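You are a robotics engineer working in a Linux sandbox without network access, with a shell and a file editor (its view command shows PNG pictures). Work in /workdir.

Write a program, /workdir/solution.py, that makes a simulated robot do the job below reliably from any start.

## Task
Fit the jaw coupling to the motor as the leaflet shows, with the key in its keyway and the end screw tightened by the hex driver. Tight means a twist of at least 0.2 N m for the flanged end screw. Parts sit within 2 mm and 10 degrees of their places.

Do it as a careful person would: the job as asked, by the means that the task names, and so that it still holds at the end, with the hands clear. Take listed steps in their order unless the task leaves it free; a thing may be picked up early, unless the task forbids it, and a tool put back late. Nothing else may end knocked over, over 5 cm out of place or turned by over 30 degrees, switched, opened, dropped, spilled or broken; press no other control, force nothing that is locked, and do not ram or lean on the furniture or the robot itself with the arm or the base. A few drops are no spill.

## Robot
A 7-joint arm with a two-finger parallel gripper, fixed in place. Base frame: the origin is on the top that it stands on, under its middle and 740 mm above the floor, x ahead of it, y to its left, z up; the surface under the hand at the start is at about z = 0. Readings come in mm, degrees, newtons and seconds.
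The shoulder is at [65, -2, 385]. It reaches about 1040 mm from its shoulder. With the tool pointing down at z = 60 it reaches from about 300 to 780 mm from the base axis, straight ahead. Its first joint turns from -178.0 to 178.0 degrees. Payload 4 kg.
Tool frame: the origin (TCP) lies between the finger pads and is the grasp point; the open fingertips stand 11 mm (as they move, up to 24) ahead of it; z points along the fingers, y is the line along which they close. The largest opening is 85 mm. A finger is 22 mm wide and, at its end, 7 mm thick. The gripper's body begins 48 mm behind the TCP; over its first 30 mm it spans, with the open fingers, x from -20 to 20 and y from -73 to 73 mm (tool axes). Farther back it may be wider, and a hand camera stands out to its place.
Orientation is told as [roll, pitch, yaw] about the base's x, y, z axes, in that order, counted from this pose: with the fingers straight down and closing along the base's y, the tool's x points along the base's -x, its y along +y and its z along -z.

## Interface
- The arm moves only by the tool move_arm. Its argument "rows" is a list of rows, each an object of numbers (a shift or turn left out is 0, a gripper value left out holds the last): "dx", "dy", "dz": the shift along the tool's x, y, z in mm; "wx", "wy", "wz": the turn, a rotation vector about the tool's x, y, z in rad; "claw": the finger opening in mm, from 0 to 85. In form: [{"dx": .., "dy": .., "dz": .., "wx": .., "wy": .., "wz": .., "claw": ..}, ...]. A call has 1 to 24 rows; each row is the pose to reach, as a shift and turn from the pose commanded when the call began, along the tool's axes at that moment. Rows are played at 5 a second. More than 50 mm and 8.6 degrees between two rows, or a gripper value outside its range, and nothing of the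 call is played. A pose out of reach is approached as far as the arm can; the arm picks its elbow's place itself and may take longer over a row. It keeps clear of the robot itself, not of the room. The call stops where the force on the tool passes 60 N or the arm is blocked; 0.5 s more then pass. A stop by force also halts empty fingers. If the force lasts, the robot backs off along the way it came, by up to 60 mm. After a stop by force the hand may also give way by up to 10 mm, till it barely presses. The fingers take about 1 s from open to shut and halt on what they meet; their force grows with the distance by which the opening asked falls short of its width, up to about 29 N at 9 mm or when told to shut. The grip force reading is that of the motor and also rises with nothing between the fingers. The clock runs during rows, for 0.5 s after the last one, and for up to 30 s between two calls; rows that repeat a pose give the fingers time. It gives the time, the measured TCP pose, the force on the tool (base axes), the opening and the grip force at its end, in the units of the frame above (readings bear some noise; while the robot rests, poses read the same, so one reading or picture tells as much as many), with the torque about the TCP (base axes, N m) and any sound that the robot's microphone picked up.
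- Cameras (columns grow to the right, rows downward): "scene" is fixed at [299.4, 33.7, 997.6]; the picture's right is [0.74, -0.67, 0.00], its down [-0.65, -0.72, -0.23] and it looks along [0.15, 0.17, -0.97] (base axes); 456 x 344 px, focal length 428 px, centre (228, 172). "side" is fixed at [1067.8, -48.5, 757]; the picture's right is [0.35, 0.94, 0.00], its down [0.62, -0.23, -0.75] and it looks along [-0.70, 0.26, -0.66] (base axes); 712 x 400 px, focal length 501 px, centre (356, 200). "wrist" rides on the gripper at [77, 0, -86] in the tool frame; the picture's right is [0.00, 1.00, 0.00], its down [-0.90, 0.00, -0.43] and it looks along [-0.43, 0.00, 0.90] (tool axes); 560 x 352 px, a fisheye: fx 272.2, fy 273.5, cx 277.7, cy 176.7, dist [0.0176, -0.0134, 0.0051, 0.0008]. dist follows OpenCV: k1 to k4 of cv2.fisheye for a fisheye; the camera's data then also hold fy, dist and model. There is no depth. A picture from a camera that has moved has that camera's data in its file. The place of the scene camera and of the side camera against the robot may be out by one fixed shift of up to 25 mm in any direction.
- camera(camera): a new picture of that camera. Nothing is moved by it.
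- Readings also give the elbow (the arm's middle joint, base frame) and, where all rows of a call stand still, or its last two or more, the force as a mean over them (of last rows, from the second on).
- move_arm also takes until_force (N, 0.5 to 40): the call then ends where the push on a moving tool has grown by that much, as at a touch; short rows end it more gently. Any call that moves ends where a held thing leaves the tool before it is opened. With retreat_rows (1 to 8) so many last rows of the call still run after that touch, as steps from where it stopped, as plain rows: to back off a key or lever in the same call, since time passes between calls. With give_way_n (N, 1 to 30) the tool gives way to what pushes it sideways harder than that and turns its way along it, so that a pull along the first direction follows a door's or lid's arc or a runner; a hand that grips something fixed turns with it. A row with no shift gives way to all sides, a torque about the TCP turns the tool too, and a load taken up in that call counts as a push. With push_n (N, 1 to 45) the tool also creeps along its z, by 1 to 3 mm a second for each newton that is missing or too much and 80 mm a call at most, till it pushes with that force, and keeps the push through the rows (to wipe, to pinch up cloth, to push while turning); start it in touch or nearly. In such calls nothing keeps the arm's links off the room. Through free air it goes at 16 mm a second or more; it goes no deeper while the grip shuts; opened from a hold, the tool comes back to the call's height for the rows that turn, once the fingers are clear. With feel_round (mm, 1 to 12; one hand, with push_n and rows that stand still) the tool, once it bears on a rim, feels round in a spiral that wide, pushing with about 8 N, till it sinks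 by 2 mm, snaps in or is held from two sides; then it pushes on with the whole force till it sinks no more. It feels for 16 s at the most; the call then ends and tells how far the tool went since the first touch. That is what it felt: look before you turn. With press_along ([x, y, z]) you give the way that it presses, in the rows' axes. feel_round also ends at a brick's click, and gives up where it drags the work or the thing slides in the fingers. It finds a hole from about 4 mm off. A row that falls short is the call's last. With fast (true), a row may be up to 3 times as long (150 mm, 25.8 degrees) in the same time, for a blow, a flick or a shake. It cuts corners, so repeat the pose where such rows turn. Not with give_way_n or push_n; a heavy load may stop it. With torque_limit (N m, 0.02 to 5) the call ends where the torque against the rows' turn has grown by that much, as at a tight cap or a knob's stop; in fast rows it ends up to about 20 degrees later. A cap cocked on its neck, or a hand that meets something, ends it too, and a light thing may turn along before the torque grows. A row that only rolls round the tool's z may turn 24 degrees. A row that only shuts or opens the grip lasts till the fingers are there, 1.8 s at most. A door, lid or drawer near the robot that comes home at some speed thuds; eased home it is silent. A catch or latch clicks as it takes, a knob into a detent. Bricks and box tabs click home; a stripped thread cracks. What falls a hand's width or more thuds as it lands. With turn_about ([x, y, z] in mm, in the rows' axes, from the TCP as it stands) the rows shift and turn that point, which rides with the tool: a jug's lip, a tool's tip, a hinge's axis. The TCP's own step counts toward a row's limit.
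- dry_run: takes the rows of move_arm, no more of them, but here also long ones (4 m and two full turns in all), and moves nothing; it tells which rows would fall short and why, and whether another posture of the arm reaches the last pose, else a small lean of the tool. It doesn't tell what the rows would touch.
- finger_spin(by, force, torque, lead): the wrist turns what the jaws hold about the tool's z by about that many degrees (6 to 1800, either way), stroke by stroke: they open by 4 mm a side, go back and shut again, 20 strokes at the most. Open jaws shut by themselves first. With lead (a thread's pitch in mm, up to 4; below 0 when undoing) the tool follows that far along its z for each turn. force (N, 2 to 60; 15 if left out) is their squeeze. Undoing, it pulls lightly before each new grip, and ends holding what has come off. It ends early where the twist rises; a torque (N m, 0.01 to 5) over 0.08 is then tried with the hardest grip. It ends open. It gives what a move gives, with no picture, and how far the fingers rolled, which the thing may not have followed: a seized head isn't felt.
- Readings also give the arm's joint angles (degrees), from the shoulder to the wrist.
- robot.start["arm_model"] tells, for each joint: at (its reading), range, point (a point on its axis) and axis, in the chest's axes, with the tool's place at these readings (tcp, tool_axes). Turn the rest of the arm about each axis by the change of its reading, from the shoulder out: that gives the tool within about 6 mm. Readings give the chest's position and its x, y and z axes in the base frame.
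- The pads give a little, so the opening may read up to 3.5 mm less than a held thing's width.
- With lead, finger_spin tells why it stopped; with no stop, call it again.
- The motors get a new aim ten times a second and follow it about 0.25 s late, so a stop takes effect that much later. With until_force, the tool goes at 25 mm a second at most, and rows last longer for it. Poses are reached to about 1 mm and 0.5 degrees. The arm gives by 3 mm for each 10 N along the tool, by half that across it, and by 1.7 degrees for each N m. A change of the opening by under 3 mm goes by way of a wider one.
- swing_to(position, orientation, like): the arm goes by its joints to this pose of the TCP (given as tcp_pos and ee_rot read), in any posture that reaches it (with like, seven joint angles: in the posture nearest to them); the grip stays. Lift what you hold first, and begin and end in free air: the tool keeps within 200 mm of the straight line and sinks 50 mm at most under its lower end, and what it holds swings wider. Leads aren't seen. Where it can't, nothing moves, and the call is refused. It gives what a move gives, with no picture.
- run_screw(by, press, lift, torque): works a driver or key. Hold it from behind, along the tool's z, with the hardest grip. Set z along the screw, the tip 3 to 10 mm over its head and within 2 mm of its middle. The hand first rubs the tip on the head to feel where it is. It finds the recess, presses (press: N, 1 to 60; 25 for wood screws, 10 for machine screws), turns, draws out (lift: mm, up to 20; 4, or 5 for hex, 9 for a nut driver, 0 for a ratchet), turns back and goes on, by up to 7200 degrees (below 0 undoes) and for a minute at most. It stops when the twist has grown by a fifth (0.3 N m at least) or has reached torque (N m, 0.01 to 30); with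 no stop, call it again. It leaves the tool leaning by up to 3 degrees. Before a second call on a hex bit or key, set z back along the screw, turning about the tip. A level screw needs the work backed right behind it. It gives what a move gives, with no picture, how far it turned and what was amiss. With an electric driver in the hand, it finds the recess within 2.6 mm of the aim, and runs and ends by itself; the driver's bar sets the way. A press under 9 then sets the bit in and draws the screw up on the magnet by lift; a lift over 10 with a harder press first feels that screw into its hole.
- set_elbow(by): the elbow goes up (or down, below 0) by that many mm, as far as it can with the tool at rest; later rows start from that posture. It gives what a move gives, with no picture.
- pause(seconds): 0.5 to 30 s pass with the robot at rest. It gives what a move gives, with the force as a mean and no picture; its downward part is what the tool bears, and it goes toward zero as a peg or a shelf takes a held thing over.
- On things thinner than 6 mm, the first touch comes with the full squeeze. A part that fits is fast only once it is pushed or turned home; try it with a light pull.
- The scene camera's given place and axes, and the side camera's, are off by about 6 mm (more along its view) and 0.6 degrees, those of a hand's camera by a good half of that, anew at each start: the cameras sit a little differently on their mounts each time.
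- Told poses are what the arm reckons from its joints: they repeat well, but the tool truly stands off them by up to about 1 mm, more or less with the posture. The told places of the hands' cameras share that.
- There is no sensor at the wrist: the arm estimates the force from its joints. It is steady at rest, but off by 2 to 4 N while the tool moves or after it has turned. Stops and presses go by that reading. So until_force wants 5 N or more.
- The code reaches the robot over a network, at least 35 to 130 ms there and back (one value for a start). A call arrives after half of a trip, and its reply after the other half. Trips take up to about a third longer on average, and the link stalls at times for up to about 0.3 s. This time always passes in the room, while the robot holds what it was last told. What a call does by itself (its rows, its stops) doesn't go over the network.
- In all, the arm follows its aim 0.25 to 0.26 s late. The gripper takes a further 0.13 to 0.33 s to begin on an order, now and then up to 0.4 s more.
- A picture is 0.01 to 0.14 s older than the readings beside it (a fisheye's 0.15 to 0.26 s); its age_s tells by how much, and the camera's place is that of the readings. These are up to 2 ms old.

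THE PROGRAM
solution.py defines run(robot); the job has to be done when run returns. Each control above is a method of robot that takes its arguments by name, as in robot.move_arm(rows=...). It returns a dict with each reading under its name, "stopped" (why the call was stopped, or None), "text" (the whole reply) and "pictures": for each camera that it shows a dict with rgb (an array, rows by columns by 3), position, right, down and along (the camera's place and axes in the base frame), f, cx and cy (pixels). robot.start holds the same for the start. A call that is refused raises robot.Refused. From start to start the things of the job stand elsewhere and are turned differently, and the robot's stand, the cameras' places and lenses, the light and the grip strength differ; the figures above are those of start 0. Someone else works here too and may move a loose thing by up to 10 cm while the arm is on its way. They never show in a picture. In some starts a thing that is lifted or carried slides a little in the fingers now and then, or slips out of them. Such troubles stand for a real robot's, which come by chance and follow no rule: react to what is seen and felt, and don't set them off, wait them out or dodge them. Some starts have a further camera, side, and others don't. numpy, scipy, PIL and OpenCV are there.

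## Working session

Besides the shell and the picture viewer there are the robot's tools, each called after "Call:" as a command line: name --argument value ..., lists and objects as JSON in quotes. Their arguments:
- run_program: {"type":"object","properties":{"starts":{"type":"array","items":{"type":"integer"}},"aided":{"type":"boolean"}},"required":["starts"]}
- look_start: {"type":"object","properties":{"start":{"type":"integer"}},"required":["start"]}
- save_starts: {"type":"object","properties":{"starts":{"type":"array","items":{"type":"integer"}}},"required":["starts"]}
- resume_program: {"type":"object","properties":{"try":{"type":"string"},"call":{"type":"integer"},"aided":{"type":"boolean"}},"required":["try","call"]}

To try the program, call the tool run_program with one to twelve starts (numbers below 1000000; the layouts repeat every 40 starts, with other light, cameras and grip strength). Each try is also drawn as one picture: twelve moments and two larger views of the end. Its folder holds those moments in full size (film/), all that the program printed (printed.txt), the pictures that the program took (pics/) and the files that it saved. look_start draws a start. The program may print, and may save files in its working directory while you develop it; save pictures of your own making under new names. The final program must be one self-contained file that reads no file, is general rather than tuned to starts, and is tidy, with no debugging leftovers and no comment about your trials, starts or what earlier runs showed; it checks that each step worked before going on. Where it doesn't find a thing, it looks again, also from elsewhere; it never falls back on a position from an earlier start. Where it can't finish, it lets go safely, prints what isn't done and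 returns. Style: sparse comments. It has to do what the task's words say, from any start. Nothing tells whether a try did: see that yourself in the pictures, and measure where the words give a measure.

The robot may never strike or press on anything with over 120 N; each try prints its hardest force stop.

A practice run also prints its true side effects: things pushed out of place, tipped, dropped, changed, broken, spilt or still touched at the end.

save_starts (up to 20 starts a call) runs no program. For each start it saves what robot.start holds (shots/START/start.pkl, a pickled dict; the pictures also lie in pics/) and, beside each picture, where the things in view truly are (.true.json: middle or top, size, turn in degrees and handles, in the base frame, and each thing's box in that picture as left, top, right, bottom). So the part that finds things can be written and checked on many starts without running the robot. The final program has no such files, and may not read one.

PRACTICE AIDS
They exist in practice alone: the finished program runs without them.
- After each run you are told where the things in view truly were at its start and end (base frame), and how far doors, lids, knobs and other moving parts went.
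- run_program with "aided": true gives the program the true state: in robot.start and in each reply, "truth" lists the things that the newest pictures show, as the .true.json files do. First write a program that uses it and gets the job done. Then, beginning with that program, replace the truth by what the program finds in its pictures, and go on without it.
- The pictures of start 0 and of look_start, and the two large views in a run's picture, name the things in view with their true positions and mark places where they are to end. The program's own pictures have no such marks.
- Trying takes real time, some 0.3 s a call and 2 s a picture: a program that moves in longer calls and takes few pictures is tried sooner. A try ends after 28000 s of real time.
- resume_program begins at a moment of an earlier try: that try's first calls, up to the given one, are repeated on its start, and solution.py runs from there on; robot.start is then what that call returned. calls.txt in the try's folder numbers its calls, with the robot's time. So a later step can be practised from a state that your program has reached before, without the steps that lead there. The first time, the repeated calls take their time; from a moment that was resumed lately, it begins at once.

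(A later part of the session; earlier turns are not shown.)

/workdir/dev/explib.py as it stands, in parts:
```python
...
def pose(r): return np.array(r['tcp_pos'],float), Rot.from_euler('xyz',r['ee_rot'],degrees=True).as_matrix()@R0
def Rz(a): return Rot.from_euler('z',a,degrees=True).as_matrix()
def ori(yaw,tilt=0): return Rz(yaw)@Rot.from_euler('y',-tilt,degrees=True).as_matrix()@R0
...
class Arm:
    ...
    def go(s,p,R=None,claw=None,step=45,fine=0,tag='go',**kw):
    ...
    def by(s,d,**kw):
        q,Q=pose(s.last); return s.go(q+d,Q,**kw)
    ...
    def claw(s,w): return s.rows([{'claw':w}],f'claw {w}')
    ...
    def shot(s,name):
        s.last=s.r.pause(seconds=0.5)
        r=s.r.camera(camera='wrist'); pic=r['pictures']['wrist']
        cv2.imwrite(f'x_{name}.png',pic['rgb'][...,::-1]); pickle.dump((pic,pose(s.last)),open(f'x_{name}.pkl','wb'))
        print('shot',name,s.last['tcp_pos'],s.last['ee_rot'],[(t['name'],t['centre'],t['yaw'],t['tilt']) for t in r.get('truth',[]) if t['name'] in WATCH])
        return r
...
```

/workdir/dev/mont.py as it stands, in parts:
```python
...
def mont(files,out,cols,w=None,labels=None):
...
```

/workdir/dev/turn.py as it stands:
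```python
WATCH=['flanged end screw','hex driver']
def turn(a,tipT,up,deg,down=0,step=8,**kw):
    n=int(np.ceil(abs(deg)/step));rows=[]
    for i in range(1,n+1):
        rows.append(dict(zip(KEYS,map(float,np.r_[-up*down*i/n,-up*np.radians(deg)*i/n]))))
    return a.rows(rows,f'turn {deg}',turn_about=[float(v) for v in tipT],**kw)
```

```bash
cd /workdir; cat dev/geo.py dev/fit0.py dev/f1.py dev/mont.py dev/lay.py dev/kin.py
```

```text
import numpy as np, cv2, pickle, json
from scipy.spatial.transform import Rotation as Rot
np.set_printoptions(precision=2,suppress=True,linewidth=160)
class Cam:
    def __init__(s,pic,corr=None):
        s.img=pic.get('rgb'); s.p=np.array(pic['position'],float)
        R=np.array([pic['right'],pic['down'],pic['along']],float).T
        u,_,vt=np.linalg.svd(R); s.R=u@vt
        if corr is not None:
            s.p=s.p+s.R@corr[:3]; s.R=s.R@Rot.from_rotvec(np.radians(corr[3:6])).as_matrix()
        s.f=np.array([pic['f'],pic.get('fy',pic['f'])]); s.c=np.array([pic['cx'],pic['cy']])
        s.k=pic.get('dist') if pic.get('model')=='fisheye' else None
    def proj(s,P):
        q=(np.asarray(P,float)-s.p)@s.R
        if s.k is None: return q[...,:2]/q[...,2:]*s.f+s.c
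        r=np.hypot(q[...,0],q[...,1])+1e-9; t=np.arctan2(r,q[...,2]); t2=t*t;k=s.k
        d=t*(1+t2*(k[0]+t2*(k[1]+t2*(k[2]+t2*k[3]))))
        return q[...,:2]*(d/r)[...,None]*s.f+s.c
    def ray(s,uv):
        m=(np.asarray(uv,float)-s.c)/s.f
        if s.k is None: v=np.concatenate([m,np.ones(m.shape[:-1]+(1,))],-1)
        else:
            d=np.linalg.norm(m,axis=-1)+1e-9;t=d.copy();k=s.k
            for _ in range(6):
                t2=t*t;t=d/(1+t2*(k[0]+t2*(k[1]+t2*(k[2]+t2*k[3]))))
            v=np.concatenate([m*(np.sin(t)/d)[...,None],np.cos(t)[...,None]],-1)
        v=v@s.R.T
        return v/np.linalg.norm(v,axis=-1,keepdims=True)
    def hit(s,uv,z):
        v=s.ray(uv); return s.p+v*((z-s.p[2])/v[...,2])[...,None]
    def ortho(s,c,half,res,yaw=0,grid=0):
        n=int(2*half/res); a=(np.arange(n)-(n-1)/2)*res
        X,Y=np.meshgrid(a,-a); cs,sn=np.cos(np.radians(yaw)),np.sin(np.radians(yaw))
        P=np.stack([c[0]+cs*X-sn*Y,c[1]+sn*X+cs*Y,np.full_like(X,c[2])],-1)
        uv=s.proj(P).astype(np.float32)
        im=cv2.remap(np.ascontiguousarray(s.img[...,::-1]),uv[...,0],uv[...,1],cv2.INTER_CUBIC)
        if grid:
            ov=im.copy()
            for g in np.arange(-(half//grid)*grid,half,grid):
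                i=int(round(g/res+(n-1)/2)); col=(0,255,255) if g==0 else (0,255,0)
                cv2.line(ov,(i,0),(i,n),col,1);cv2.line(ov,(0,i),(n,i),col,1)
            im=cv2.addWeighted(im,0.75,ov,0.25,0)
        return im
def load(run,name,corr=None):
    pic,pose=pickle.load(open(f'/workdir/runs/{run}/x_{name}.pkl','rb')); c=Cam(pic,corr); c.tool=pose; c.pic=pic; return c
def tri(cams,uvs):
    A=np.zeros((3,3));b=np.zeros(3)
    for c,uv in zip(cams,uvs):
        v=c.ray(uv);M=np.eye(3)-np.outer(v,v);A+=M;b+=M@c.p
    return np.linalg.solve(A,b)
from geo import *
from scipy.ndimage import map_coordinates
def circ(r,z,n=48,a0=0,a1=360,c=(0,0)):
    a=np.radians(a0+(a1-a0)*(np.arange(n)+.5)/n)
    return np.c_[c[0]+r*np.cos(a),c[1]+r*np.sin(a),np.full(n,z),-np.sin(a),np.cos(a),np.zeros(n)]
def seg(p,q,n):
    p,q=np.array(p,float),np.array(q,float);t=(np.arange(n)+1)/(n+1);d=(q-p)/np.linalg.norm(q-p)
    return np.c_[p+t[:,None]*(q-p),np.tile(d,(n,1))]
def poly(pts,z,n):
    return np.vstack([seg([*pts[i],z],[*pts[(i+1)%len(pts)],z],n) for i in range(len(pts))])
def sq(h,z,n): return poly([(h,h),(-h,h),(-h,-h),(h,-h)],z,n)
def Rz(a): return Rot.from_euler('z',a,degrees=True).as_matrix()
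def place(E,x,y,z,yaw):
    R=Rz(yaw);return np.c_[E[:,:3]@R.T+[x,y,z],E[:,3:]@R.T]
def search(c,E,reach):
    uv=c.proj(E[:,:3]);t=c.proj(E[:,:3]+E[:,3:]*0.2)-uv;t/=np.linalg.norm(t,axis=1,keepdims=True);n=np.c_[-t[:,1],t[:,0]]
    s=np.arange(-reach-1,reach+1.01,0.25)
    f=cv2.GaussianBlur(c.img.astype(np.float32),(0,0),0.6)
    pr=0
    for o in(-1,0,1):
        q=(uv[:,None]+o*t[:,None]+s[None,:,None]*n[:,None]).astype(np.float32)
        pr=pr+cv2.remap(f,q[...,0],q[...,1],cv2.INTER_LINEAR)/3
    g=np.linalg.norm(pr[:,4:]-pr[:,:-4],axis=2);s=s[2:-2]
    k=np.argmax((g*np.exp(-0.5*(s/reach)**2))[:,2:-2],1)+2;i=np.arange(len(k))
    W=np.stack([g[i,k+j] for j in range(-2,3)],1);W=W-W.min(1,keepdims=True)+1e-6
    off=s[k]+(W@np.arange(-2,3))/W.sum(1)*0.25
    ok=(uv[:,0]>5)&(uv[:,0]<555)&(uv[:,1]>5)&(uv[:,1]<345)&(g[i,k]>6)
    return uv+off[:,None]*n,n,np.minimum(g[i,k]/25,1)*ok
def fit(model,x0,sig,reaches=(5,3,2,1.5,1.5,1.5)):
    x=np.array(x0,float);x0=x.copy();sig=np.array(sig,float)
    for reach in reaches:
        T=[search(c,E,reach) for c,E in model(x)]
        def res(x): return np.concatenate([((c.proj(E[:,:3])-t[0])*t[1]).sum(1) for (c,E),t in zip(model(x),T)])
        w0=np.concatenate([t[2] for t in T])
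        for it in range(3):
            r=res(x);J=np.stack([(res(x+d*1e-2)-r)/1e-2 for d in np.eye(len(x))],1)
            w=w0/(1+(r/(reach*0.25))**2)**2
            H=J.T@(J*w[:,None])+np.diag(1/sig**2)
            x=x-np.linalg.solve(H,J.T@(w*r)+(x-x0)/sig**2)
    print('rms',np.sqrt((w*r*r).sum()/w.sum()),'n',w.sum(),len(w))
    return x,np.sqrt(np.diag(np.linalg.inv(H)))
def draw(c,E,half=70,k=4):
    uv=c.proj(E[:,:3]);m=uv.mean(0).astype(int)-half
    M=np.array([[k,0,-k*m[0]],[0,k,-k*m[1]]],float)
    im=cv2.warpAffine(np.ascontiguousarray(c.img[...,::-1]),M,(2*half*k,2*half*k),flags=cv2.INTER_CUBIC)
    for p in (uv-m)*k: cv2.circle(im,(int(round(p[0]*16)),int(round(p[1]*16))),14,(0,255,0),-1,cv2.LINE_AA,4)
    return im
from fit0 import *
from mont import mont
names=[f'm{a}{i}' for i in range(6) for a in 'ab']
pics=[load('005_start0',n).pic for n in names]
def motor(d):
    hf,zf,rb,zb,rs,rh,hb,zbo,rsh,zsh=d
    E=[sq(hf,zf,20),circ(rb,zb,60),circ(rs,144,24,-60,240),circ(rh,144,16)]
    for sx in(-1,1):
        for sy in(-1,1): E.append(poly([(sx*hb+4.4*np.cos(a),sy*hb+4.4*np.sin(a)) for a in np.arange(6)*np.pi/3],zbo,1))
    E.append(circ(rsh,zsh,20))
    return np.vstack(E)
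def model(x):
    E=place(motor(x[9:]),x[6],x[7],0,x[8]); return [(Cam(p,x[:6]),E) for p in pics]
x0=[2.2,0.6,-5,-0.6,0.14,-0.28,550,210.3,0, 44,115,30,117,8.9,3.3,38.3,117.5,13,119.5]
x,s=fit(model,x0,[5,5,5,1,1,1,5,5,3]+[3]*10)
print(x);print(s); np.save('corr0.npy',x[:6])
mont([draw(c,E,100,3) for c,E in model(x)[:3]],'/tmp/m1.png',3)
import sys, cv2, numpy as np
def mont(files,out,cols,w=None,labels=None):
    ims=[cv2.imread(f) if isinstance(f,str) else f for f in files]
    if w: ims=[cv2.resize(i,(w,int(i.shape[0]*w/i.shape[1])),interpolation=cv2.INTER_AREA if w<i.shape[1] else cv2.INTER_CUBIC) for i in ims]
    H=max(i.shape[0] for i in ims);W=max(i.shape[1] for i in ims)
    rows=(len(ims)+cols-1)//cols
    M=np.zeros((rows*H,cols*W,3),np.uint8)
    for k,i in enumerate(ims):
        r,c=divmod(k,cols);M[r*H:r*H+i.shape[0],c*W:c*W+i.shape[1]]=i
        if labels: cv2.putText(M,str(labels[k]),(c*W+4,r*H+16),0,0.55,(0,255,255),2)
    cv2.imwrite(out,M)
from geo import *
import glob
from mont import mont
def truth(s):
    T={}
    for f in glob.glob(f'/workdir/shots/{s}/pics/*.true.json'):
        for t in json.load(open(f))['things']: T[t['name']]=t
    return T
def start(s): return pickle.load(open(f'/workdir/shots/{s}/start.pkl','rb'))
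if __name__=='__main__':
  L=[]
  for s in range(40):
    d=start(s);T=truth(s)
    cams={k:Cam(p) for k,p in d['pictures'].items()}
    c=cams['scene']
    im=c.ortho([480,130,0],600,2.5,grid=100)
    def px(p): return (int((p[0]-480)/2.5+240),int(-(p[1]-130)/2.5+240))
    cv2.circle(im,px([60,0]),int(720/2.5),(255,0,255),1);cv2.circle(im,px([60,0]),int(240/2.5),(255,0,255),1)
    L.append(im)
  mont(L[:20],'/tmp/m1.png',5,w=390,labels=range(20));mont(L[20:],'/tmp/m2.png',5,w=390,labels=range(20,40))
import numpy as np, pickle
from scipy.spatial.transform import Rotation as Rot
for s in range(0,40,1):
    d=pickle.load(open(f'shots/{s}/start.pkl','rb'))
    print(s,d['joint angles'],d['chest position'],d['ee_rot'],d['arm_model']['point'][0],d['arm_model']['range'][6])
d=pickle.load(open(f'shots/0/start.pkl','rb'))
m=d['arm_model']
def fk(q):
    R=np.eye(3);t=np.zeros(3);pts=[];axs=[]
    for i in range(7):
        a=np.array(m['axis'][i]);a/=np.linalg.norm(a);p=np.array(m['point'][i])
        pts.append(R@p+t);axs.append(R@a)
        Q=Rot.from_rotvec(a*np.radians(q[i]-m['at'][i])).as_matrix()
        t=t+R@(p-Q@p);R=R@Q
    return R@m['tcp']+t,R@np.array(m['tool_axes']).T,pts,axs
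p,R,pts,axs=fk(np.zeros(7))
np.set_printoptions(precision=2,suppress=True)
print(p,R);
for a,b in zip(pts,axs): print(a,b)
```

View /workdir/start0/pics/000_scene.png

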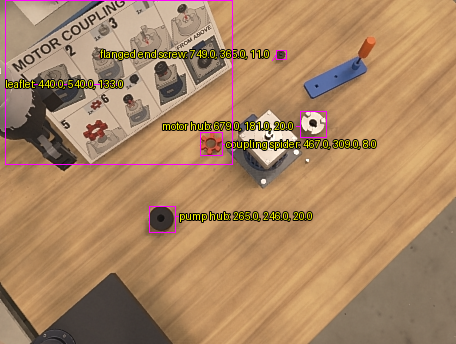

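```bash
cd /workdir; ls runs/011_start0 runs/011_start0/pics; cat runs/011_start0/printed.txt | cut -c1-220 | tail -40; python -c "
import sys; sys.path.insert(0,'dev')
from mont import mont
mont([f'runs/011_start0/x_{n}.png' for n in ['d4','d5','t0','t2','t4','t5']],'/tmp/m1.png',3)"
```

```text
runs/011_start0:
calls.txt
film
film.png
pics
printed.txt
solution.py
x_d4.pkl
x_d4.png
x_d5.pkl
x_d5.png
x_t0.pkl
x_t0.png
x_t1.pkl
x_t1.png
x_t2.pkl
x_t2.png
x_t3.pkl
x_t3.png
x_t4.pkl
x_t4.png
x_t5.pkl
x_t5.png

runs/011_start0/pics:
211_wrist.json
211_wrist.png
216_wrist.json
216_wrist.png
219_wrist.json
219_wrist.png
222_wrist.json
222_wrist.png
225_wrist.json
225_wrist.png
229_wrist.json
229_wrist.png
232_wrist.json
232_wrist.png
235_wrist.json
235_wrist.png
go [609.6  212.61 319.  ] t 211.8 [610.2, 213.0, 318.3] [-0.1, -23.9, -79.3] F [1.4, -3.4, -0.9] T [0.67, 0.32, 0.12] w 23.1 28.7 
go [548.82 212.4  282.  ] t 214.9 [548.5, 212.6, 281.8] [-0.4, -24.1, -59.4] F [3.1, -3.3, -0.8] T [0.75, 0.67, 0.09] w 23.1 28.8 
shot d4 [548.6, 212.5, 281.9] [-0.4, -24.1, -59.4] [('flanged end screw', [550.0, 210.0, 147.0], -84.0, 0), ('hex driver', [550.0, 210.0, 230.0], -75.0, 0)]
go [548.82 212.4  269.  ] t 219.0 [548.9, 212.5, 276.4] [-0.3, -24.1, -59.4] F [0.2, 0.3, 2.1] T [0.02, -0.06, -0.03] w 23.1 29.0 stopped in row 10: the force on the tool changed by as much as was asked; the commanded po
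pause t 220.1 [549.0, 212.6, 276.4] [-0.4, -24.1, -59.4] F [-0.1, 0.8, 1.9] T [-0.06, -0.09, -0.05] w 23.1 29.0 
     ['mean force: [-0.14, 0.61, 1.94]']
shot d5 [549.0, 212.6, 276.4] [-0.4, -24.1, -59.4] [('flanged end screw', [550.0, 210.0, 147.0], -84.0, 0), ('hex driver', [550.0, 210.0, 224.0], -75.0, 0)]
tip [549.82 210.41 157.4 ]
turn 40 t 223.2 [550.1, 213.1, 273.9] [0.0, -24.3, -99.5] F [-1.8, 1.9, 2.7] T [-0.37, -0.45, 0.16] w 23.1 28.9 
tip [550.   210.36 154.91] [46.8, 50.8, 30.7, 61.5, -3.1, 85.9, 57.7]
shot t0 [550.1, 213.0, 273.9] [0.0, -24.3, -99.5] [('flanged end screw', [550.0, 210.0, 147.0], -84.0, 0), ('hex driver', [550.0, 210.0, 222.0], -115.0, 0)]
turn 40 t 226.2 [551.6, 212.4, 273.8] [0.2, -24.3, -139.7] F [-0.8, 0.9, 5.9] T [-0.24, -0.41, -0.01] w 23.1 28.8 
tip [550.   210.08 154.81] [37.7, 58.1, 33.3, 46.1, -17.1, 103.4, 26.7]
shot t1 [551.8, 212.1, 273.7] [0.0, -24.3, -139.7] [('flanged end screw', [550.0, 210.0, 147.0], -115.0, 0), ('hex driver', [550.0, 210.0, 222.0], -155.0, 0)]
turn 40 t 229.2 [553.1, 210.8, 273.7] [0.3, -24.4, -180.0] F [-1.5, 0.6, 4.5] T [-0.41, -0.34, -0.04] w 23.1 28.3 
tip [550.18 209.88 154.71] [30.5, 58.0, 34.7, 46.9, -31.3, 105.9, -5.6]
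shot t2 [553.1, 210.7, 273.7] [0.2, -24.4, -179.9] [('flanged end screw', [550.0, 210.0, 147.0], -156.0, 0), ('hex driver', [550.0, 210.0, 222.0], 165.0, 0)]
turn 40 t 232.2 [552.8, 208.9, 273.6] [0.6, -24.3, 140.1] F [-0.6, 0.7, 7.2] T [-0.11, -0.15, -0.04] w 23.1 28.6 
tip [549.76 209.49 154.62] [29.3, 51.4, 38.4, 63.8, -43.1, 94.9, -32.4]
shot t3 [552.8, 208.7, 273.6] [0.5, -24.4, 140.0] [('flanged end screw', [550.0, 210.0, 147.0], 165.0, 0), ('hex driver', [551.0, 210.0, 221.0], 125.0, 1)]
turn 40 t 235.2 [551.3, 208.0, 273.6] [0.4, -24.0, 99.9] F [-1.5, -0.8, 5.7] T [0.05, -0.21, -0.22] w 23.1 28.5 
tip [549.84 209.87 154.6 ] [34.6, 42.6, 44.9, 85.5, -53.5, 77.5, -56.7]
shot t4 [551.2, 208.0, 273.6] [0.4, -24.0, 99.9] [('flanged end screw', [550.0, 210.0, 147.0], 124.0, 0), ('hex driver', [551.0, 210.0, 221.0], 85.0, 1)]
turn 40 t 238.3 [549.8, 208.2, 273.4] [0.3, -23.8, 60.2] F [-1.2, -0.1, 3.3] T [0.1, -0.09, 0.03] w 23.1 28.5 
tip [549.83 210.12 154.39] [47.8, 36.0, 53.7, 102.8, -61.7, 57.7, -85.7]
shot t5 [549.7, 208.2, 273.4] [0.2, -23.8, 60.2] [('flanged end screw', [550.0, 210.0, 147.0], 84.0, 0), ('hex driver', [551.0, 210.0, 221.0], 45.0, 1)]
```

View /tmp/m1.png

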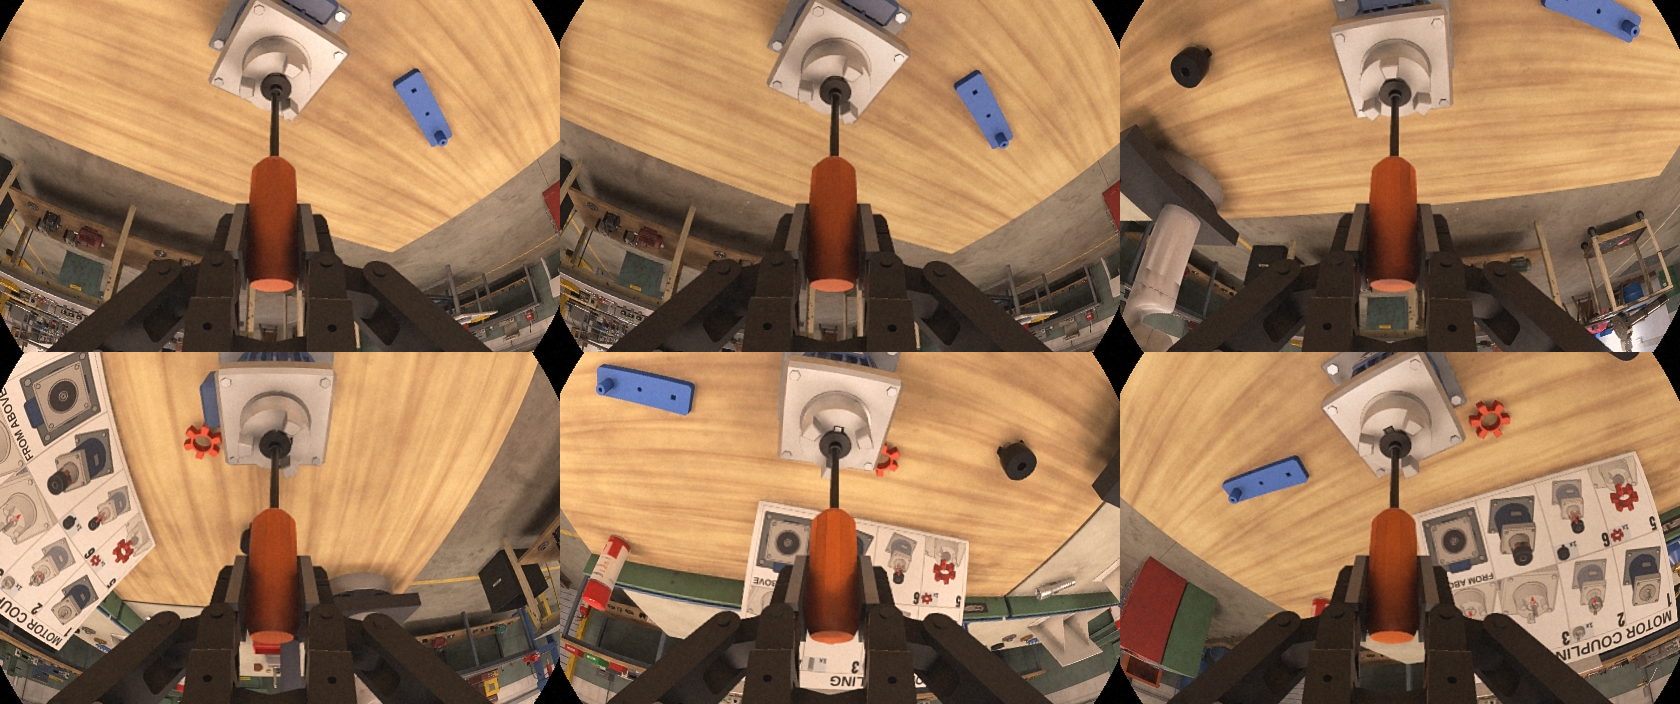

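```bash
cd /workdir; tail -32 runs/011_start0/calls.txt | cut -c1-160
```

```text
167 205.9 s move_arm
168 207.1 s pause
169 207.2 s camera
170 208.8 s move_arm
171 211.8 s move_arm
172 213.1 s move_arm
173 213.9 s move_arm
174 214.9 s move_arm
175 216.0 s pause
176 216.2 s camera
177 219.0 s move_arm
178 220.1 s pause
179 221.2 s pause
180 221.3 s camera
181 223.2 s move_arm
182 224.3 s pause
183 224.4 s camera
184 226.2 s move_arm
185 227.3 s pause
186 227.4 s camera
187 229.2 s move_arm
188 230.4 s pause
189 230.5 s camera
190 232.2 s move_arm
191 233.4 s pause
192 233.5 s camera
193 235.2 s move_arm
194 236.4 s pause
195 236.6 s camera
196 238.3 s move_arm
197 239.4 s pause
198 239.6 s camera
```

```bash
cd /workdir; cat > dev/e7.py <<'EOF'

def run(robot):
    a=Arm(robot)
    M=np.array([549.8,210.3,0]); tipT=np.array([46.49,0.35,109.57]); up=np.array([-0.408,0,-0.913])
    q,Q=pose(a.last); R1=Q
    Rs=Rz(240)@Q
    for k in range(12):
        q,Q=pose(a.last); z=(q+Q@tipT)[2]
        a.by([0,0,8],step=4)
        turn(a,tipT,up,-120); turn(a,tipT,up,-120)
        a.go(M+[0,0,z+6]-Rs@tipT,Rs,fine=1)
        a.go(M+[0,0,z-4]-Rs@tipT,Rs,step=1,until_force=6)
        q,Q=pose(a.last); print('   landed',q+Q@tipT)
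        for i in range(2):
            r=turn(a,tipT,up,120,push_n=6,press_along=[float(v) for v in -up],torque_limit=0.6)
            q,Q=pose(a.last); print('   tip',q+Q@tipT,a.last['joint angles'])
            if r['stopped']: break
        a.shot(f'u{k}')
        if r['stopped']: break
EOF
cat dev/explib.py dev/turn.py dev/e7.py > solution.py
```

```text
(no output)
```

Call:
resume_program --try "011_start0" --call 198 --aided true

```text
start 0: the program ran to its end; ended at 477 s after 109 calls; force stops 0; side effects: wc driver is still touched; picture: runs/012_start0/film.png
truly, at the start (base frame, mm): motor hub middle [679.0, 181.0, 20.0], turned -7.0 degrees; shaft key middle [606.0, 124.0, 12.0], turned -127.0 degrees; coupling spider middle [467.0, 309.0, 8.0], turned -19.0 degrees; pump hub middle [265.0, 246.0, 20.0], turned -143.0 degrees; flanged end screw middle [749.0, 365.0, 11.0], turned -80.0 degrees; leaflet middle [440.0, 540.0, 133.0], turned -5.0 degrees
truly, at the end (base frame, mm): motor hub middle [550.0, 210.0, 139.0], turned -1.0 degrees; coupling spider middle [467.0, 309.0, 8.0], turned -19.0 degrees; pump hub middle [265.0, 246.0, 20.0], turned -143.0 degrees; flanged end screw middle [550.0, 210.0, 141.0], turned -107.0 degrees; hex driver middle [553.0, 214.0, 216.0], turned -22.0 degrees; parts block middle [811.0, 231.0, 17.0], turned -15.0 degrees; leaflet middle [440.0, 540.0, 133.0], turned -5.0 degrees
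2] T [-0.01, 0.18, -0.02] w 23.1 28.1 
turn -120 t 442.8 [551.9, 210.6, 272.7] [-0.3, -24.0, -179.5] F [-2.1, -1.0, -0.6] T [0.33, -0.61, -0.23] w 23.1 29.5 
turn -120 t 447.2 [549.5, 211.7, 273.5] [0.1, -24.0, -59.6] F [-0.5, 0.1, -0.8] T [0.06, -0.1, -0.05] w 23.1 29.0 
go [548.32 211.38 274.72] t 448.9 [549.6, 211.0, 274.5] [0.0, -23.5, -60.0] F [-0.5, 0.9, -1.4] T [-0.01, -0.05, -0.01] w 23.1 28.2 
go [548.32 211.38 264.72] t 451.0 [548.8, 210.6, 271.0] [0.0, -23.6, -60.0] F [1.9, -1.6, 2.9] T [0.27, 0.28, -0.06] w 23.1 29.3 stopped in row 7: the force on the tool changed by as much as was asked; the commanded pose now lies on the row's line, as far along as the tool got
   landed [549.74 209.68 151.98]
turn 120 t 454.8 [552.4, 210.0, 270.4] [-0.3, -24.1, -179.4] F [-1.7, -1.5, 5.4] T [-0.08, -0.52, 0.24] w 23.1 28.8 
   tip [550.09 210.2  151.4 ] [18.7, 55.6, 0.4, 47.2, -7.9, 100.1, -17.7]
turn 120 t 458.8 [548.7, 207.4, 268.2] [-0.1, -24.4, 60.2] F [0.0, -2.8, 3.7] T [0.09, -0.08, -0.04] w 23.7 28.4 
   tip [550.02 210.02 149.21] [25.7, 28.6, 18.7, 103.4, -43.9, 41.2, -98.4]
shot u9 [548.9, 207.3, 268.2] [0.1, -24.5, 60.3] [('flanged end screw', [550.0, 210.0, 141.0], -107.0, 0), ('hex driver', [547.0, 204.0, 217.0], 153.0, 6)]
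go [548.9 207.3 276.2] t 461.1 [548.5, 207.6, 276.3] [0.2, -24.6, 60.1] F [0.0, -0.9, 2.7] T [-0.16, -0.08, -0.06] w 23.7 29.1 
turn -120 t 464.8 [552.4, 209.5, 275.8] [-0.7, -24.1, -179.5] F [-1.6, 0.1, 0.5] T [-0.16, -0.65, 0.0] w 23.7 29.0 
turn -120 t 468.4 [547.6, 211.6, 276.0] [0.3, -24.1, -59.8] F [-0.3, -1.6, 1.6] T [0.25, 0.03, 0.0] w 23.7 28.8 
go [548.32 211.38 274.23] t 470.1 [549.4, 210.5, 275.0] [0.2, -23.6, -59.8] F [0.7, -0.3, 1.0] T [0.05, 0.09, -0.11] w 23.7 29.0 
go [548.32 211.38 264.23] t 472.9 [547.3, 211.9, 268.3] [0.2, -24.0, -59.8] F [-0.2, -0.3, 0.8] T [0.11, 0.16, -0.01] w 23.7 29.2 stopped in row 11: the force on the tool changed by as much as was asked; the commanded pose now lies on the row's line, as far along as the tool got
   landed [548.99 210.46 149.3 ]
turn 120 t 475.8 [550.6, 212.1, 266.4] [0.6, -23.5, -132.3] F [-2.1, -0.1, -0.7] T [0.02, -0.38, 0.26] w 23.1 28.7 stopped in row 10: the torque grew by the amount asked; the commanded pose is now the measured one
   tip [551.   210.31 147.39] [26.5, 54.9, -4.2, 49.5, 11.3, 97.9, 17.7]
shot u10 [550.6, 212.1, 266.4] [0.6, -23.5, -132.2] [('flanged end screw', [550.0, 210.0, 141.0], -107.0, 0), ('hex driver', [553.0, 214.0, 216.0], -22.0, 5)]
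```

```bash
cd /workdir; grep -E "^(turn 120|shot|   landed|   tip)" runs/012_start0/printed.txt | sed -E 's/\[[-0-9., ]+\] \[[-0-9., ]+\] (F|\[\()/\1/' | cut -c1-170
```

```text
   landed [550.03 209.75 154.48]
turn 120 t 256.4 F [-4.4, -2.1, 3.5] T [-0.15, -0.64, -0.06] w 23.1 28.7 
   tip [550.19 209.8  154.3 ] [28.2, 56.6, 27.5, 47.7, -26.4, 103.7, -7.3]
turn 120 t 260.2 F [0.2, -3.9, 5.0] T [0.43, 0.21, 0.1] w 23.1 28.9 
   tip [550.68 211.08 153.95] [42.6, 33.2, 45.6, 103.5, -59.0, 53.3, -86.8]
shot u0 [('flanged end screw', [550.0, 210.0, 146.0], -156.0, 0), ('hex driver', [551.0, 209.0, 221.0], 45.0, 1)]
   landed [550.27 209.13 154.51]
turn 120 t 278.1 F [-0.2, -1.2, 4.4] T [-0.16, -0.28, -0.04] w 23.1 28.6 
   tip [550.38 210.1  153.81] [26.0, 56.3, 21.1, 47.1, -22.0, 102.9, -9.9]
turn 120 t 281.9 F [-0.9, -1.9, 5.7] T [-0.06, 0.04, -0.06] w 23.1 29.1 
   tip [550.74 211.46 153.13] [39.0, 31.7, 39.2, 103.0, -55.2, 50.2, -89.5]
shot u1 [('flanged end screw', [550.0, 210.0, 145.0], -35.0, 0), ('hex driver', [551.0, 210.0, 220.0], 46.0, 1)]
   landed [550.48 210.42 156.79]
turn 120 t 301.0 F [-2.8, 0.1, 6.4] T [-0.08, -0.73, 0.03] w 23.1 28.7 
   tip [551.11 210.79 156.79] [24.2, 55.3, 15.9, 47.6, -18.7, 101.8, -11.9]
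turn 120 t 304.8 F [-0.5, -1.3, 2.9] T [0.17, -0.39, 0.09] w 23.1 29.1 
   tip [552.27 211.61 156.54] [35.8, 30.1, 34.1, 103.2, -52.4, 47.5, -91.8]
shot u2 [('flanged end screw', [550.0, 210.0, 145.0], -170.0, 0), ('hex driver', [552.0, 210.0, 223.0], 45.0, 0)]
   landed [549.75 210.81 156.78]
turn 120 t 322.9 F [-2.2, 1.2, 4.0] T [-0.11, -0.65, 0.17] w 23.1 28.9 
   tip [550.29 211.2  156.7 ] [22.9, 55.3, 12.2, 47.3, -16.2, 101.6, -13.5]
turn 120 t 326.7 F [-2.1, 0.8, 5.3] T [-0.05, 0.05, -0.06] w 23.1 28.3 
   tip [550.35 211.32 153.33] [33.2, 29.8, 30.2, 103.1, -50.5, 46.3, -93.5]
shot u3 [('flanged end screw', [550.0, 210.0, 145.0], 145.0, 0), ('hex driver', [551.0, 210.0, 220.0], 45.0, 1)]
   landed [550.19 209.48 153.  ]
turn 120 t 344.9 F [-1.0, -0.5, 4.5] T [-0.18, -0.29, 0.17] w 23.1 28.8 
   tip [550.51 209.85 152.7 ] [22.1, 55.5, 9.1, 47.2, -13.6, 101.0, -14.7]
turn 120 t 348.7 F [1.5, -0.4, 3.7] T [0.16, 0.11, 0.16] w 23.1 28.2 
   tip [550.58 210.95 152.4 ] [31.7, 29.5, 27.4, 102.8, -48.1, 44.9, -95.6]
shot u4 [('flanged end screw', [550.0, 210.0, 144.0], -95.0, 0), ('hex driver', [551.0, 210.0, 219.0], 45.0, 1)]
   landed [549.83 209.86 152.38]
turn 120 t 366.5 F [-3.7, 1.3, 6.6] T [-0.57, -0.57, 0.25] w 23.1 28.6 
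   tip [550.49 209.99 151.9 ] [20.9, 55.4, 6.9, 47.6, -12.5, 100.4, -15.2]
turn 120 t 370.3 F [0.3, -1.3, 5.8] T [0.03, -0.19, 0.01] w 23.1 28.2 
   tip [550.93 210.7  151.74] [29.5, 29.1, 24.8, 103.4, -48.1, 43.8, -94.9]
shot u5 [('flanged end screw', [550.0, 210.0, 144.0], 25.0, 0), ('hex driver', [551.0, 209.0, 218.0], 45.0, 1)]
   landed [549.88 210.05 153.2 ]
turn 120 t 388.1 F [-3.5, 0.2, 6.3] T [-0.19, -0.47, -0.18] w 23.1 28.9 
   tip [550.48 209.91 152.51] [20.4, 55.7, 5.4, 46.9, -11.4, 100.9, -16.0]
turn 120 t 391.9 F [-0.8, -1.0, 4.5] T [0.3, -0.35, -0.11] w 23.1 28.9 
   tip [551.28 211.13 151.13] [28.8, 28.9, 23.4, 103.5, -47.1, 42.9, -96.0]
shot u6 [('flanged end screw', [550.0, 210.0, 143.0], 144.0, 0), ('hex driver', [551.0, 209.0, 217.0], 45.0, 1)]
   landed [549.94 210.01 151.28]
turn 120 t 410.3 F [-2.1, -0.5, 4.8] T [0.0, -0.54, -0.01] w 23.1 28.3 
   tip [550.28 209.83 150.81] [19.6, 56.0, 2.9, 46.5, -9.6, 100.9, -17.1]
turn 120 t 414.1 F [-0.4, -2.6, 6.9] T [0.44, 0.16, 0.02] w 23.1 29.1 
   tip [550.78 210.45 150.3 ] [27.5, 29.2, 21.4, 102.4, -44.7, 43.1, -98.2]
shot u7 [('flanged end screw', [550.0, 210.0, 142.0], -96.0, 0), ('hex driver', [551.0, 209.0, 217.0], 45.0, 1)]
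   landed [549.64 210.3  150.49]
turn 120 t 432.2 F [-2.0, -1.4, 6.2] T [0.16, -0.61, 0.02] w 23.1 29.3 
   tip [550.63 209.85 149.99] [19.5, 55.3, 1.5, 47.9, -8.3, 99.5, -17.6]
turn 120 t 436.0 F [-1.4, -2.4, 6.1] T [0.19, -0.02, -0.12] w 23.1 28.8 
   tip [551.55 211.2  149.71] [26.2, 29.0, 19.7, 102.7, -44.4, 42.3, -98.1]
shot u8 [('flanged end screw', [550.0, 210.0, 142.0], 25.0, 0), ('hex driver', [551.0, 209.0, 216.0], 45.0, 1)]
   landed [549.74 209.68 151.98]
turn 120 t 454.8 F [-1.7, -1.5, 5.4] T [-0.08, -0.52, 0.24] w 23.1 28.8 
   tip [550.09 210.2  151.4 ] [18.7, 55.6, 0.4, 47.2, -7.9, 100.1, -17.7]
turn 120 t 458.8 F [0.0, -2.8, 3.7] T [0.09, -0.08, -0.04] w 23.7 28.4 
   tip [550.02 210.02 149.21] [25.7, 28.6, 18.7, 103.4, -43.9, 41.2, -98.4]
shot u9 [('flanged end screw', [550.0, 210.0, 141.0], -107.0, 0), ('hex driver', [547.0, 204.0, 217.0], 153.0, 6)]
   landed [548.99 210.46 149.3 ]
turn 120 t 475.8 F [-2.1, -0.1, -0.7] T [0.02, -0.38, 0.26] w 23.1 28.7 stopped in row 10: the torque grew by the amount asked; the commanded pose is now the measured one
   tip [551.   210.31 147.39] [26.5, 54.9, -4.2, 49.5, 11.3, 97.9, 17.7]
shot u10 [('flanged end screw', [550.0, 210.0, 141.0], -107.0, 0), ('hex driver', [553.0, 214.0, 216.0], -22.0, 5)]
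```

```bash
cd /workdir; grep -nE " (448.9|451.0|454.8|458.8) s" runs/012_start0/calls.txt; cat > dev/e8.py <<'EOF'

def run(robot):
    a=Arm(robot)
    M=np.array([549.8,210.3,0]); tipT=np.array([46.49,0.35,109.57]); up=np.array([-0.408,0,-0.913])
    def st():
        r=robot.pause(seconds=0.5); a.last=r
        c=robot.camera(camera='wrist'); q,Q=pose(r)
        T={t['name']:t for t in c['truth']}
        print('>> yaw',r['ee_rot'][2],'tip',q+Q@tipT,'F',r['ft_force'],'T',r['ft_torque'],'w',r['width'],r['grip_force'],'screw',T['flanged end screw']['yaw'],T['flanged end screw']['centre'][2],'drv',T['hex driver']['yaw'],T['hex driver']['tilt'])
        return T
    print(st()['flanged end screw'])
    turn(a,tipT,up,80,push_n=6,press_along=[float(v) for v in -up]); st()
    for i in range(18):
        turn(a,tipT,up,6,step=3,push_n=6,press_along=[float(v) for v in -up]); st()
EOF
cat dev/explib.py dev/turn.py dev/e8.py > solution.py
```

```text
293:293 448.9 s move_arm
294:294 451.0 s move_arm
295:295 454.8 s move_arm
296:296 458.8 s move_arm
```

Call:
resume_program --try "012_start0" --call 295 --aided true

```text
start 0: the program ran to its end; ended at 503 s after 59 calls; force stops 0; side effects: wc driver is still touched; picture: runs/013_start0/film.png
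truly, at the start (base frame, mm): motor hub middle [679.0, 181.0, 20.0], turned -7.0 degrees; shaft key middle [606.0, 124.0, 12.0], turned -127.0 degrees; coupling spider middle [467.0, 309.0, 8.0], turned -19.0 degrees; pump hub middle [265.0, 246.0, 20.0], turned -143.0 degrees; flanged end screw middle [749.0, 365.0, 11.0], turned -80.0 degrees; leaflet middle [440.0, 540.0, 133.0], turned -5.0 degrees
truly, at the end (base frame, mm): motor hub middle [550.0, 210.0, 139.0], turned -1.0 degrees; coupling spider middle [467.0, 309.0, 8.0], turned -19.0 degrees; pump hub middle [265.0, 246.0, 20.0], turned -143.0 degrees; flanged end screw middle [550.0, 210.0, 141.0], turned -107.0 degrees; hex driver middle [542.0, 210.0, 216.0], turned 100.0 degrees; parts block middle [811.0, 231.0, 17.0], turned -15.0 degrees; leaflet middle [440.0, 540.0, 133.0], turned -5.0 degrees
-0.1, -24.7, 52.4] F [1.2, -2.8, 7.4] T [0.09, 0.19, 0.21] w 23.1 28.7 
>> yaw 52.4 tip [550.89 209.69 149.23] F [1.6, -2.5, 6.7] T [0.07, 0.21, 0.22] w 23.1 28.9 screw -107.0 141.0 drv 150.0 7
turn 6 t 480.2 [548.6, 207.0, 268.2] [0.3, -24.5, 46.4] F [0.3, -3.6, 5.3] T [0.17, 0.09, 0.38] w 22.8 28.8 
>> yaw 46.3 tip [550.07 209.84 149.22] F [0.0, -3.8, 5.9] T [0.11, 0.1, 0.39] w 22.8 29.3 screw -107.0 141.0 drv 150.0 7
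turn 6 t 482.6 [547.6, 207.8, 268.3] [-0.2, -24.6, 40.3] F [1.4, -3.0, 5.6] T [0.17, 0.14, 0.11] w 22.8 28.5 
>> yaw 40.1 tip [550.08 210.11 149.32] F [-0.4, -3.9, 6.4] T [0.22, -0.05, 0.09] w 22.8 28.5 screw -107.0 141.0 drv 148.0 7
turn 6 t 484.9 [547.7, 207.5, 268.5] [0.2, -24.7, 33.9] F [1.8, -5.1, 2.4] T [0.44, 0.16, 0.16] w 22.8 28.5 
>> yaw 33.9 tip [549.96 210.07 149.52] F [1.7, -4.9, 2.3] T [0.39, 0.18, 0.15] w 22.8 29.0 screw -107.0 141.0 drv 142.0 8
turn 6 t 487.3 [548.0, 207.7, 268.5] [0.4, -24.4, 27.7] F [1.1, -4.8, 6.5] T [0.46, 0.51, 0.22] w 22.8 29.1 
>> yaw 27.7 tip [550.07 209.95 149.52] F [0.6, -4.7, 7.0] T [0.49, 0.43, 0.21] w 22.8 28.4 screw -107.0 141.0 drv 136.0 7
turn 6 t 489.6 [547.8, 207.9, 268.5] [0.4, -24.4, 22.0] F [1.8, -3.8, 6.5] T [0.48, 0.5, 0.27] w 22.8 28.5 
>> yaw 22.0 tip [550.09 210.03 149.52] F [1.8, -4.1, 6.1] T [0.5, 0.52, 0.29] w 22.8 28.4 screw -107.0 141.0 drv 130.0 7
turn 6 t 491.9 [547.5, 208.2, 268.4] [0.4, -24.4, 16.0] F [1.6, -4.2, 5.7] T [0.52, 0.48, 0.33] w 22.8 29.1 
>> yaw 16.0 tip [550.1  210.08 149.42] F [1.4, -4.5, 5.9] T [0.54, 0.45, 0.35] w 22.8 28.6 screw -107.0 141.0 drv 124.0 7
turn 6 t 494.2 [547.3, 208.7, 268.5] [0.3, -24.5, 10.0] F [1.3, -3.3, 4.2] T [0.48, 0.18, 0.2] w 22.8 28.4 
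>> yaw 10.0 tip [550.09 210.24 149.52] F [2.3, -3.5, 2.9] T [0.47, 0.33, 0.22] w 22.8 28.3 screw -107.0 141.0 drv 118.0 7
turn 6 t 496.6 [547.6, 209.4, 268.0] [0.1, -24.1, 3.9] F [1.5, -4.1, 5.5] T [0.41, 0.38, 0.21] w 22.8 28.8 
>> yaw 3.8 tip [549.72 210.16 148.9 ] F [2.1, -4.1, 6.2] T [0.6, 0.59, 0.25] w 22.8 29.0 screw -107.0 141.0 drv 112.0 7
turn 6 t 498.9 [547.2, 209.2, 266.7] [0.4, -24.2, -2.2] F [2.9, -3.9, 2.8] T [0.59, 0.47, 0.37] w 22.8 29.0 
>> yaw -2.2 tip [549.66 210.41 148.71] F [2.0, -3.8, 2.0] T [0.53, 0.41, 0.31] w 22.8 28.9 screw -107.0 141.0 drv 106.0 7
turn 6 t 501.3 [547.1, 209.4, 266.5] [0.6, -24.2, -7.9] F [1.3, -4.6, 4.5] T [0.55, 0.48, 0.25] w 22.8 28.3 
>> yaw -8.3 tip [549.8  210.72 147.51] F [1.6, -5.0, 5.7] T [0.53, 0.46, 0.25] w 22.8 28.5 screw -107.0 141.0 drv 100.0 7
```

```bash
cd /workdir; grep -E "^(>>|\{)" runs/013_start0/printed.txt | cut -c1-250
```

```text
>> yaw -179.4 tip [550.59 210.1  151.4 ] F [-2.2, -1.1, 5.2] T [-0.11, -0.61, 0.25] w 23.1 28.9 screw -93.0 141.0 drv 166.0 1
{'name': 'flanged end screw', 'centre': [550.0, 210.0, 141.0], 'size': [24.0, 24.0, 22.0], 'yaw': -93.0, 'tilt': 0, 'foot_top_z': [130.0, 153.0]}
>> yaw 100.3 tip [549.13 208.92 149.92] F [-1.5, -1.8, 5.9] T [-0.09, -0.14, 0.11] w 23.7 29.5 screw -104.0 141.0 drv 155.0 6
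>> yaw 94.3 tip [549.9  210.03 149.92] F [-0.6, -2.4, 2.0] T [0.06, -0.48, -0.01] w 23.7 29.1 screw -106.0 141.0 drv 154.0 5
>> yaw 88.3 tip [550.81 210.12 149.91] F [-0.7, -2.5, 6.0] T [-0.03, -0.32, -0.08] w 23.1 29.0 screw -106.0 141.0 drv 154.0 6
>> yaw 82.5 tip [550.32 210.45 149.92] F [-0.1, -3.8, 5.7] T [0.21, -0.44, 0.03] w 22.8 28.3 screw -106.0 141.0 drv 154.0 6
>> yaw 76.8 tip [549.52 210.33 149.82] F [0.0, -2.6, 6.5] T [-0.03, -0.13, 0.15] w 22.8 28.7 screw -106.0 141.0 drv 153.0 6
>> yaw 70.6 tip [548.39 209.48 149.5 ] F [-2.7, -3.4, 2.4] T [-0.11, -0.07, 0.28] w 23.1 28.5 screw -106.0 141.0 drv 153.0 6
>> yaw 65.0 tip [549.67 210.6  149.9 ] F [-1.6, -2.3, 5.7] T [0.0, 0.02, 0.46] w 23.7 28.9 screw -106.0 141.0 drv 153.0 6
>> yaw 58.4 tip [551.12 210.11 149.43] F [-0.2, -2.8, 4.3] T [0.19, -0.1, 0.03] w 23.1 28.5 screw -107.0 141.0 drv 150.0 6
>> yaw 52.4 tip [550.89 209.69 149.23] F [1.6, -2.5, 6.7] T [0.07, 0.21, 0.22] w 23.1 28.9 screw -107.0 141.0 drv 150.0 7
>> yaw 46.3 tip [550.07 209.84 149.22] F [0.0, -3.8, 5.9] T [0.11, 0.1, 0.39] w 22.8 29.3 screw -107.0 141.0 drv 150.0 7
>> yaw 40.1 tip [550.08 210.11 149.32] F [-0.4, -3.9, 6.4] T [0.22, -0.05, 0.09] w 22.8 28.5 screw -107.0 141.0 drv 148.0 7
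>> yaw 33.9 tip [549.96 210.07 149.52] F [1.7, -4.9, 2.3] T [0.39, 0.18, 0.15] w 22.8 29.0 screw -107.0 141.0 drv 142.0 8
>> yaw 27.7 tip [550.07 209.95 149.52] F [0.6, -4.7, 7.0] T [0.49, 0.43, 0.21] w 22.8 28.4 screw -107.0 141.0 drv 136.0 7
>> yaw 22.0 tip [550.09 210.03 149.52] F [1.8, -4.1, 6.1] T [0.5, 0.52, 0.29] w 22.8 28.4 screw -107.0 141.0 drv 130.0 7
>> yaw 16.0 tip [550.1  210.08 149.42] F [1.4, -4.5, 5.9] T [0.54, 0.45, 0.35] w 22.8 28.6 screw -107.0 141.0 drv 124.0 7
>> yaw 10.0 tip [550.09 210.24 149.52] F [2.3, -3.5, 2.9] T [0.47, 0.33, 0.22] w 22.8 28.3 screw -107.0 141.0 drv 118.0 7
>> yaw 3.8 tip [549.72 210.16 148.9 ] F [2.1, -4.1, 6.2] T [0.6, 0.59, 0.25] w 22.8 29.0 screw -107.0 141.0 drv 112.0 7
>> yaw -2.2 tip [549.66 210.41 148.71] F [2.0, -3.8, 2.0] T [0.53, 0.41, 0.31] w 22.8 28.9 screw -107.0 141.0 drv 106.0 7
>> yaw -8.3 tip [549.8  210.72 147.51] F [1.6, -5.0, 5.7] T [0.53, 0.46, 0.25] w 22.8 28.5 screw -107.0 141.0 drv 100.0 7
```

```bash
cd /workdir; cat > dev/e9.py <<'EOF'

def run(robot):
    a=Arm(robot)
    M=np.array([549.8,210.3,0]); tipT=np.array([46.49,0.35,109.57]); up=np.array([-0.408,0,-0.913])
    def st():
        r=robot.pause(seconds=0.5); a.last=r
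        c=robot.camera(camera='wrist'); q,Q=pose(r)
        T={t['name']:t for t in c['truth']}
        print('>> rot',r['ee_rot'],q,'F',r['ft_force'],'t7 %.2f'%(Q[:,2]@r['ft_torque']),'w',r['width'],'screw',T['flanged end screw']['yaw'],T['flanged end screw']['centre'][2],'drv',T['hex driver']['yaw'],T['hex driver']['tilt'],T['hex driver']['centre'])
        return T
    st()
    for i in range(6):
        turn(a,tipT,up,-15,step=5,push_n=6,press_along=[float(v) for v in -up]); st()
    q,Q=pose(a.last); yaw=a.last['ee_rot'][2]
    a.claw(27)
    a.go(M+[0,0,268],ori(yaw,0),fine=1)
    a.claw(0); st()
    a.by([0,0,10]); st(); a.shot('v0')
EOF
cat dev/explib.py dev/turn.py dev/e9.py > solution.py
```

```text
(no output)
```

Call:
resume_program --try "012_start0" --call 295 --aided true

```text
start 0: the program ran to its end; ended at 482 s after 31 calls; force stops 0; side effects: wc driver is still touched; picture: runs/014_start0/film.png
truly, at the start (base frame, mm): motor hub middle [679.0, 181.0, 20.0], turned -7.0 degrees; shaft key middle [606.0, 124.0, 12.0], turned -127.0 degrees; coupling spider middle [467.0, 309.0, 8.0], turned -19.0 degrees; pump hub middle [265.0, 246.0, 20.0], turned -143.0 degrees; flanged end screw middle [749.0, 365.0, 11.0], turned -80.0 degrees; leaflet middle [440.0, 540.0, 133.0], turned -5.0 degrees
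truly, at the end (base frame, mm): motor hub middle [550.0, 210.0, 139.0], turned -1.0 degrees; coupling spider middle [467.0, 309.0, 8.0], turned -19.0 degrees; pump hub middle [265.0, 246.0, 20.0], turned -143.0 degrees; flanged end screw middle [550.0, 210.0, 141.0], turned -24.0 degrees; hex driver middle [549.0, 210.0, 226.0], turned -106.0 degrees; parts block middle [811.0, 231.0, 17.0], turned -15.0 degrees; leaflet middle [440.0, 540.0, 133.0], turned -5.0 degrees
15 t 457.4 [551.4, 210.2, 268.4] [-0.3, -23.6, -164.8] F [-2.0, -0.8, 2.6] T [0.13, -0.99, -0.04] w 23.1 28.8 
>> rot [-0.3, -23.7, -164.9] [551.5 210.3 268.4] F [-1.2, -0.7, 2.6] t7 0.13 w 23.1 screw -93.0 141.0 drv -180.0 0 [551.0, 210.0, 216.0]
turn -15 t 460.0 [551.8, 211.3, 268.5] [-0.1, -24.0, -150.3] F [-2.2, -0.9, 5.3] T [0.0, -0.58, -0.19] w 23.1 28.4 
>> rot [0.0, -24.0, -150.3] [551.8 211.3 268.5] F [-2.4, -0.7, 5.4] t7 0.28 w 23.1 screw -86.0 141.0 drv -165.0 1 [551.0, 210.0, 216.0]
turn -15 t 462.6 [551.4, 211.7, 268.6] [-0.1, -24.0, -135.1] F [-1.7, -1.5, 4.8] T [0.09, -0.59, -0.04] w 23.1 29.0 
>> rot [-0.1, -24.1, -135.1] [551.4 211.7 268.5] F [-1.8, -1.5, 4.8] t7 0.18 w 23.1 screw -69.0 141.0 drv -150.0 1 [551.0, 210.0, 216.0]
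turn -15 t 465.1 [550.7, 211.8, 268.4] [-0.1, -23.9, -119.7] F [-3.6, -1.9, 7.9] T [0.12, -0.62, 0.05] w 23.1 29.6 
>> rot [-0.1, -23.9, -119.7] [550.7 211.9 268.4] F [-3.0, -1.8, 7.7] t7 0.15 w 23.1 screw -54.0 141.0 drv -135.0 1 [550.0, 210.0, 216.0]
turn -15 t 467.6 [550.0, 212.4, 268.5] [0.1, -24.0, -104.9] F [-1.4, -2.0, 5.5] T [0.12, -0.31, -0.13] w 23.1 28.6 
>> rot [0.1, -24.0, -104.9] [550.  212.4 268.5] F [-1.2, -2.1, 5.6] t7 0.24 w 23.1 screw -39.0 141.0 drv -120.0 1 [550.0, 211.0, 216.0]
turn -15 t 470.2 [549.7, 212.0, 268.6] [-0.1, -23.8, -89.8] F [-1.3, -1.8, 6.2] T [0.34, -0.32, -0.08] w 23.1 28.2 
>> rot [-0.1, -23.9, -89.8] [549.7 212.1 268.6] F [-1.3, -1.8, 6.1] t7 0.19 w 23.1 screw -24.0 141.0 drv -105.0 1 [550.0, 210.0, 216.0]
claw 27 t 473.1 [549.6, 212.0, 268.5] [-0.1, -23.8, -89.9] F [-0.8, -2.6, 2.4] T [0.46, -0.36, -0.04] w 27.2 0.3 
     ['mean force: [-0.82, -2.55, 2.55]']
go [549.8 210.3 268. ] t 475.4 [550.4, 209.9, 268.1] [-0.3, 0.0, -90.0] F [-0.6, -0.3, 1.9] T [0.04, -0.21, -0.09] w 27.2 0.1 
claw 0 t 476.8 [550.3, 209.8, 268.0] [-0.3, 0.0, -90.0] F [-0.8, -1.0, 2.0] T [0.13, -0.21, -0.06] w 23.1 28.6 
     ['mean force: [-1.07, -1.06, 2.46]']
>> rot [-0.3, 0.0, -90.0] [550.3 209.8 268. ] F [-0.9, -1.0, 2.1] t7 0.06 w 23.1 screw -24.0 141.0 drv -106.0 0 [550.0, 210.0, 216.0]
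go [550.3 209.8 278. ] t 479.0 [549.4, 209.0, 277.8] [-0.3, 0.0, -90.0] F [-0.3, 0.0, 0.4] T [-0.04, -0.15, -0.09] w 23.1 28.8 
>> rot [-0.3, 0.0, -90.0] [549.6 209.5 277.6] F [-0.2, -0.4, 1.8] t7 0.05 w 23.1 screw -24.0 141.0 drv -106.0 0 [549.0, 210.0, 226.0]
shot v0 [549.6, 209.5, 277.7] [-0.3, 0.0, -90.0] [('flanged end screw', [550.0, 210.0, 141.0], -24.0, 0), ('hex driver', [549.0, 210.0, 226.0], -106.0, 0)]
```

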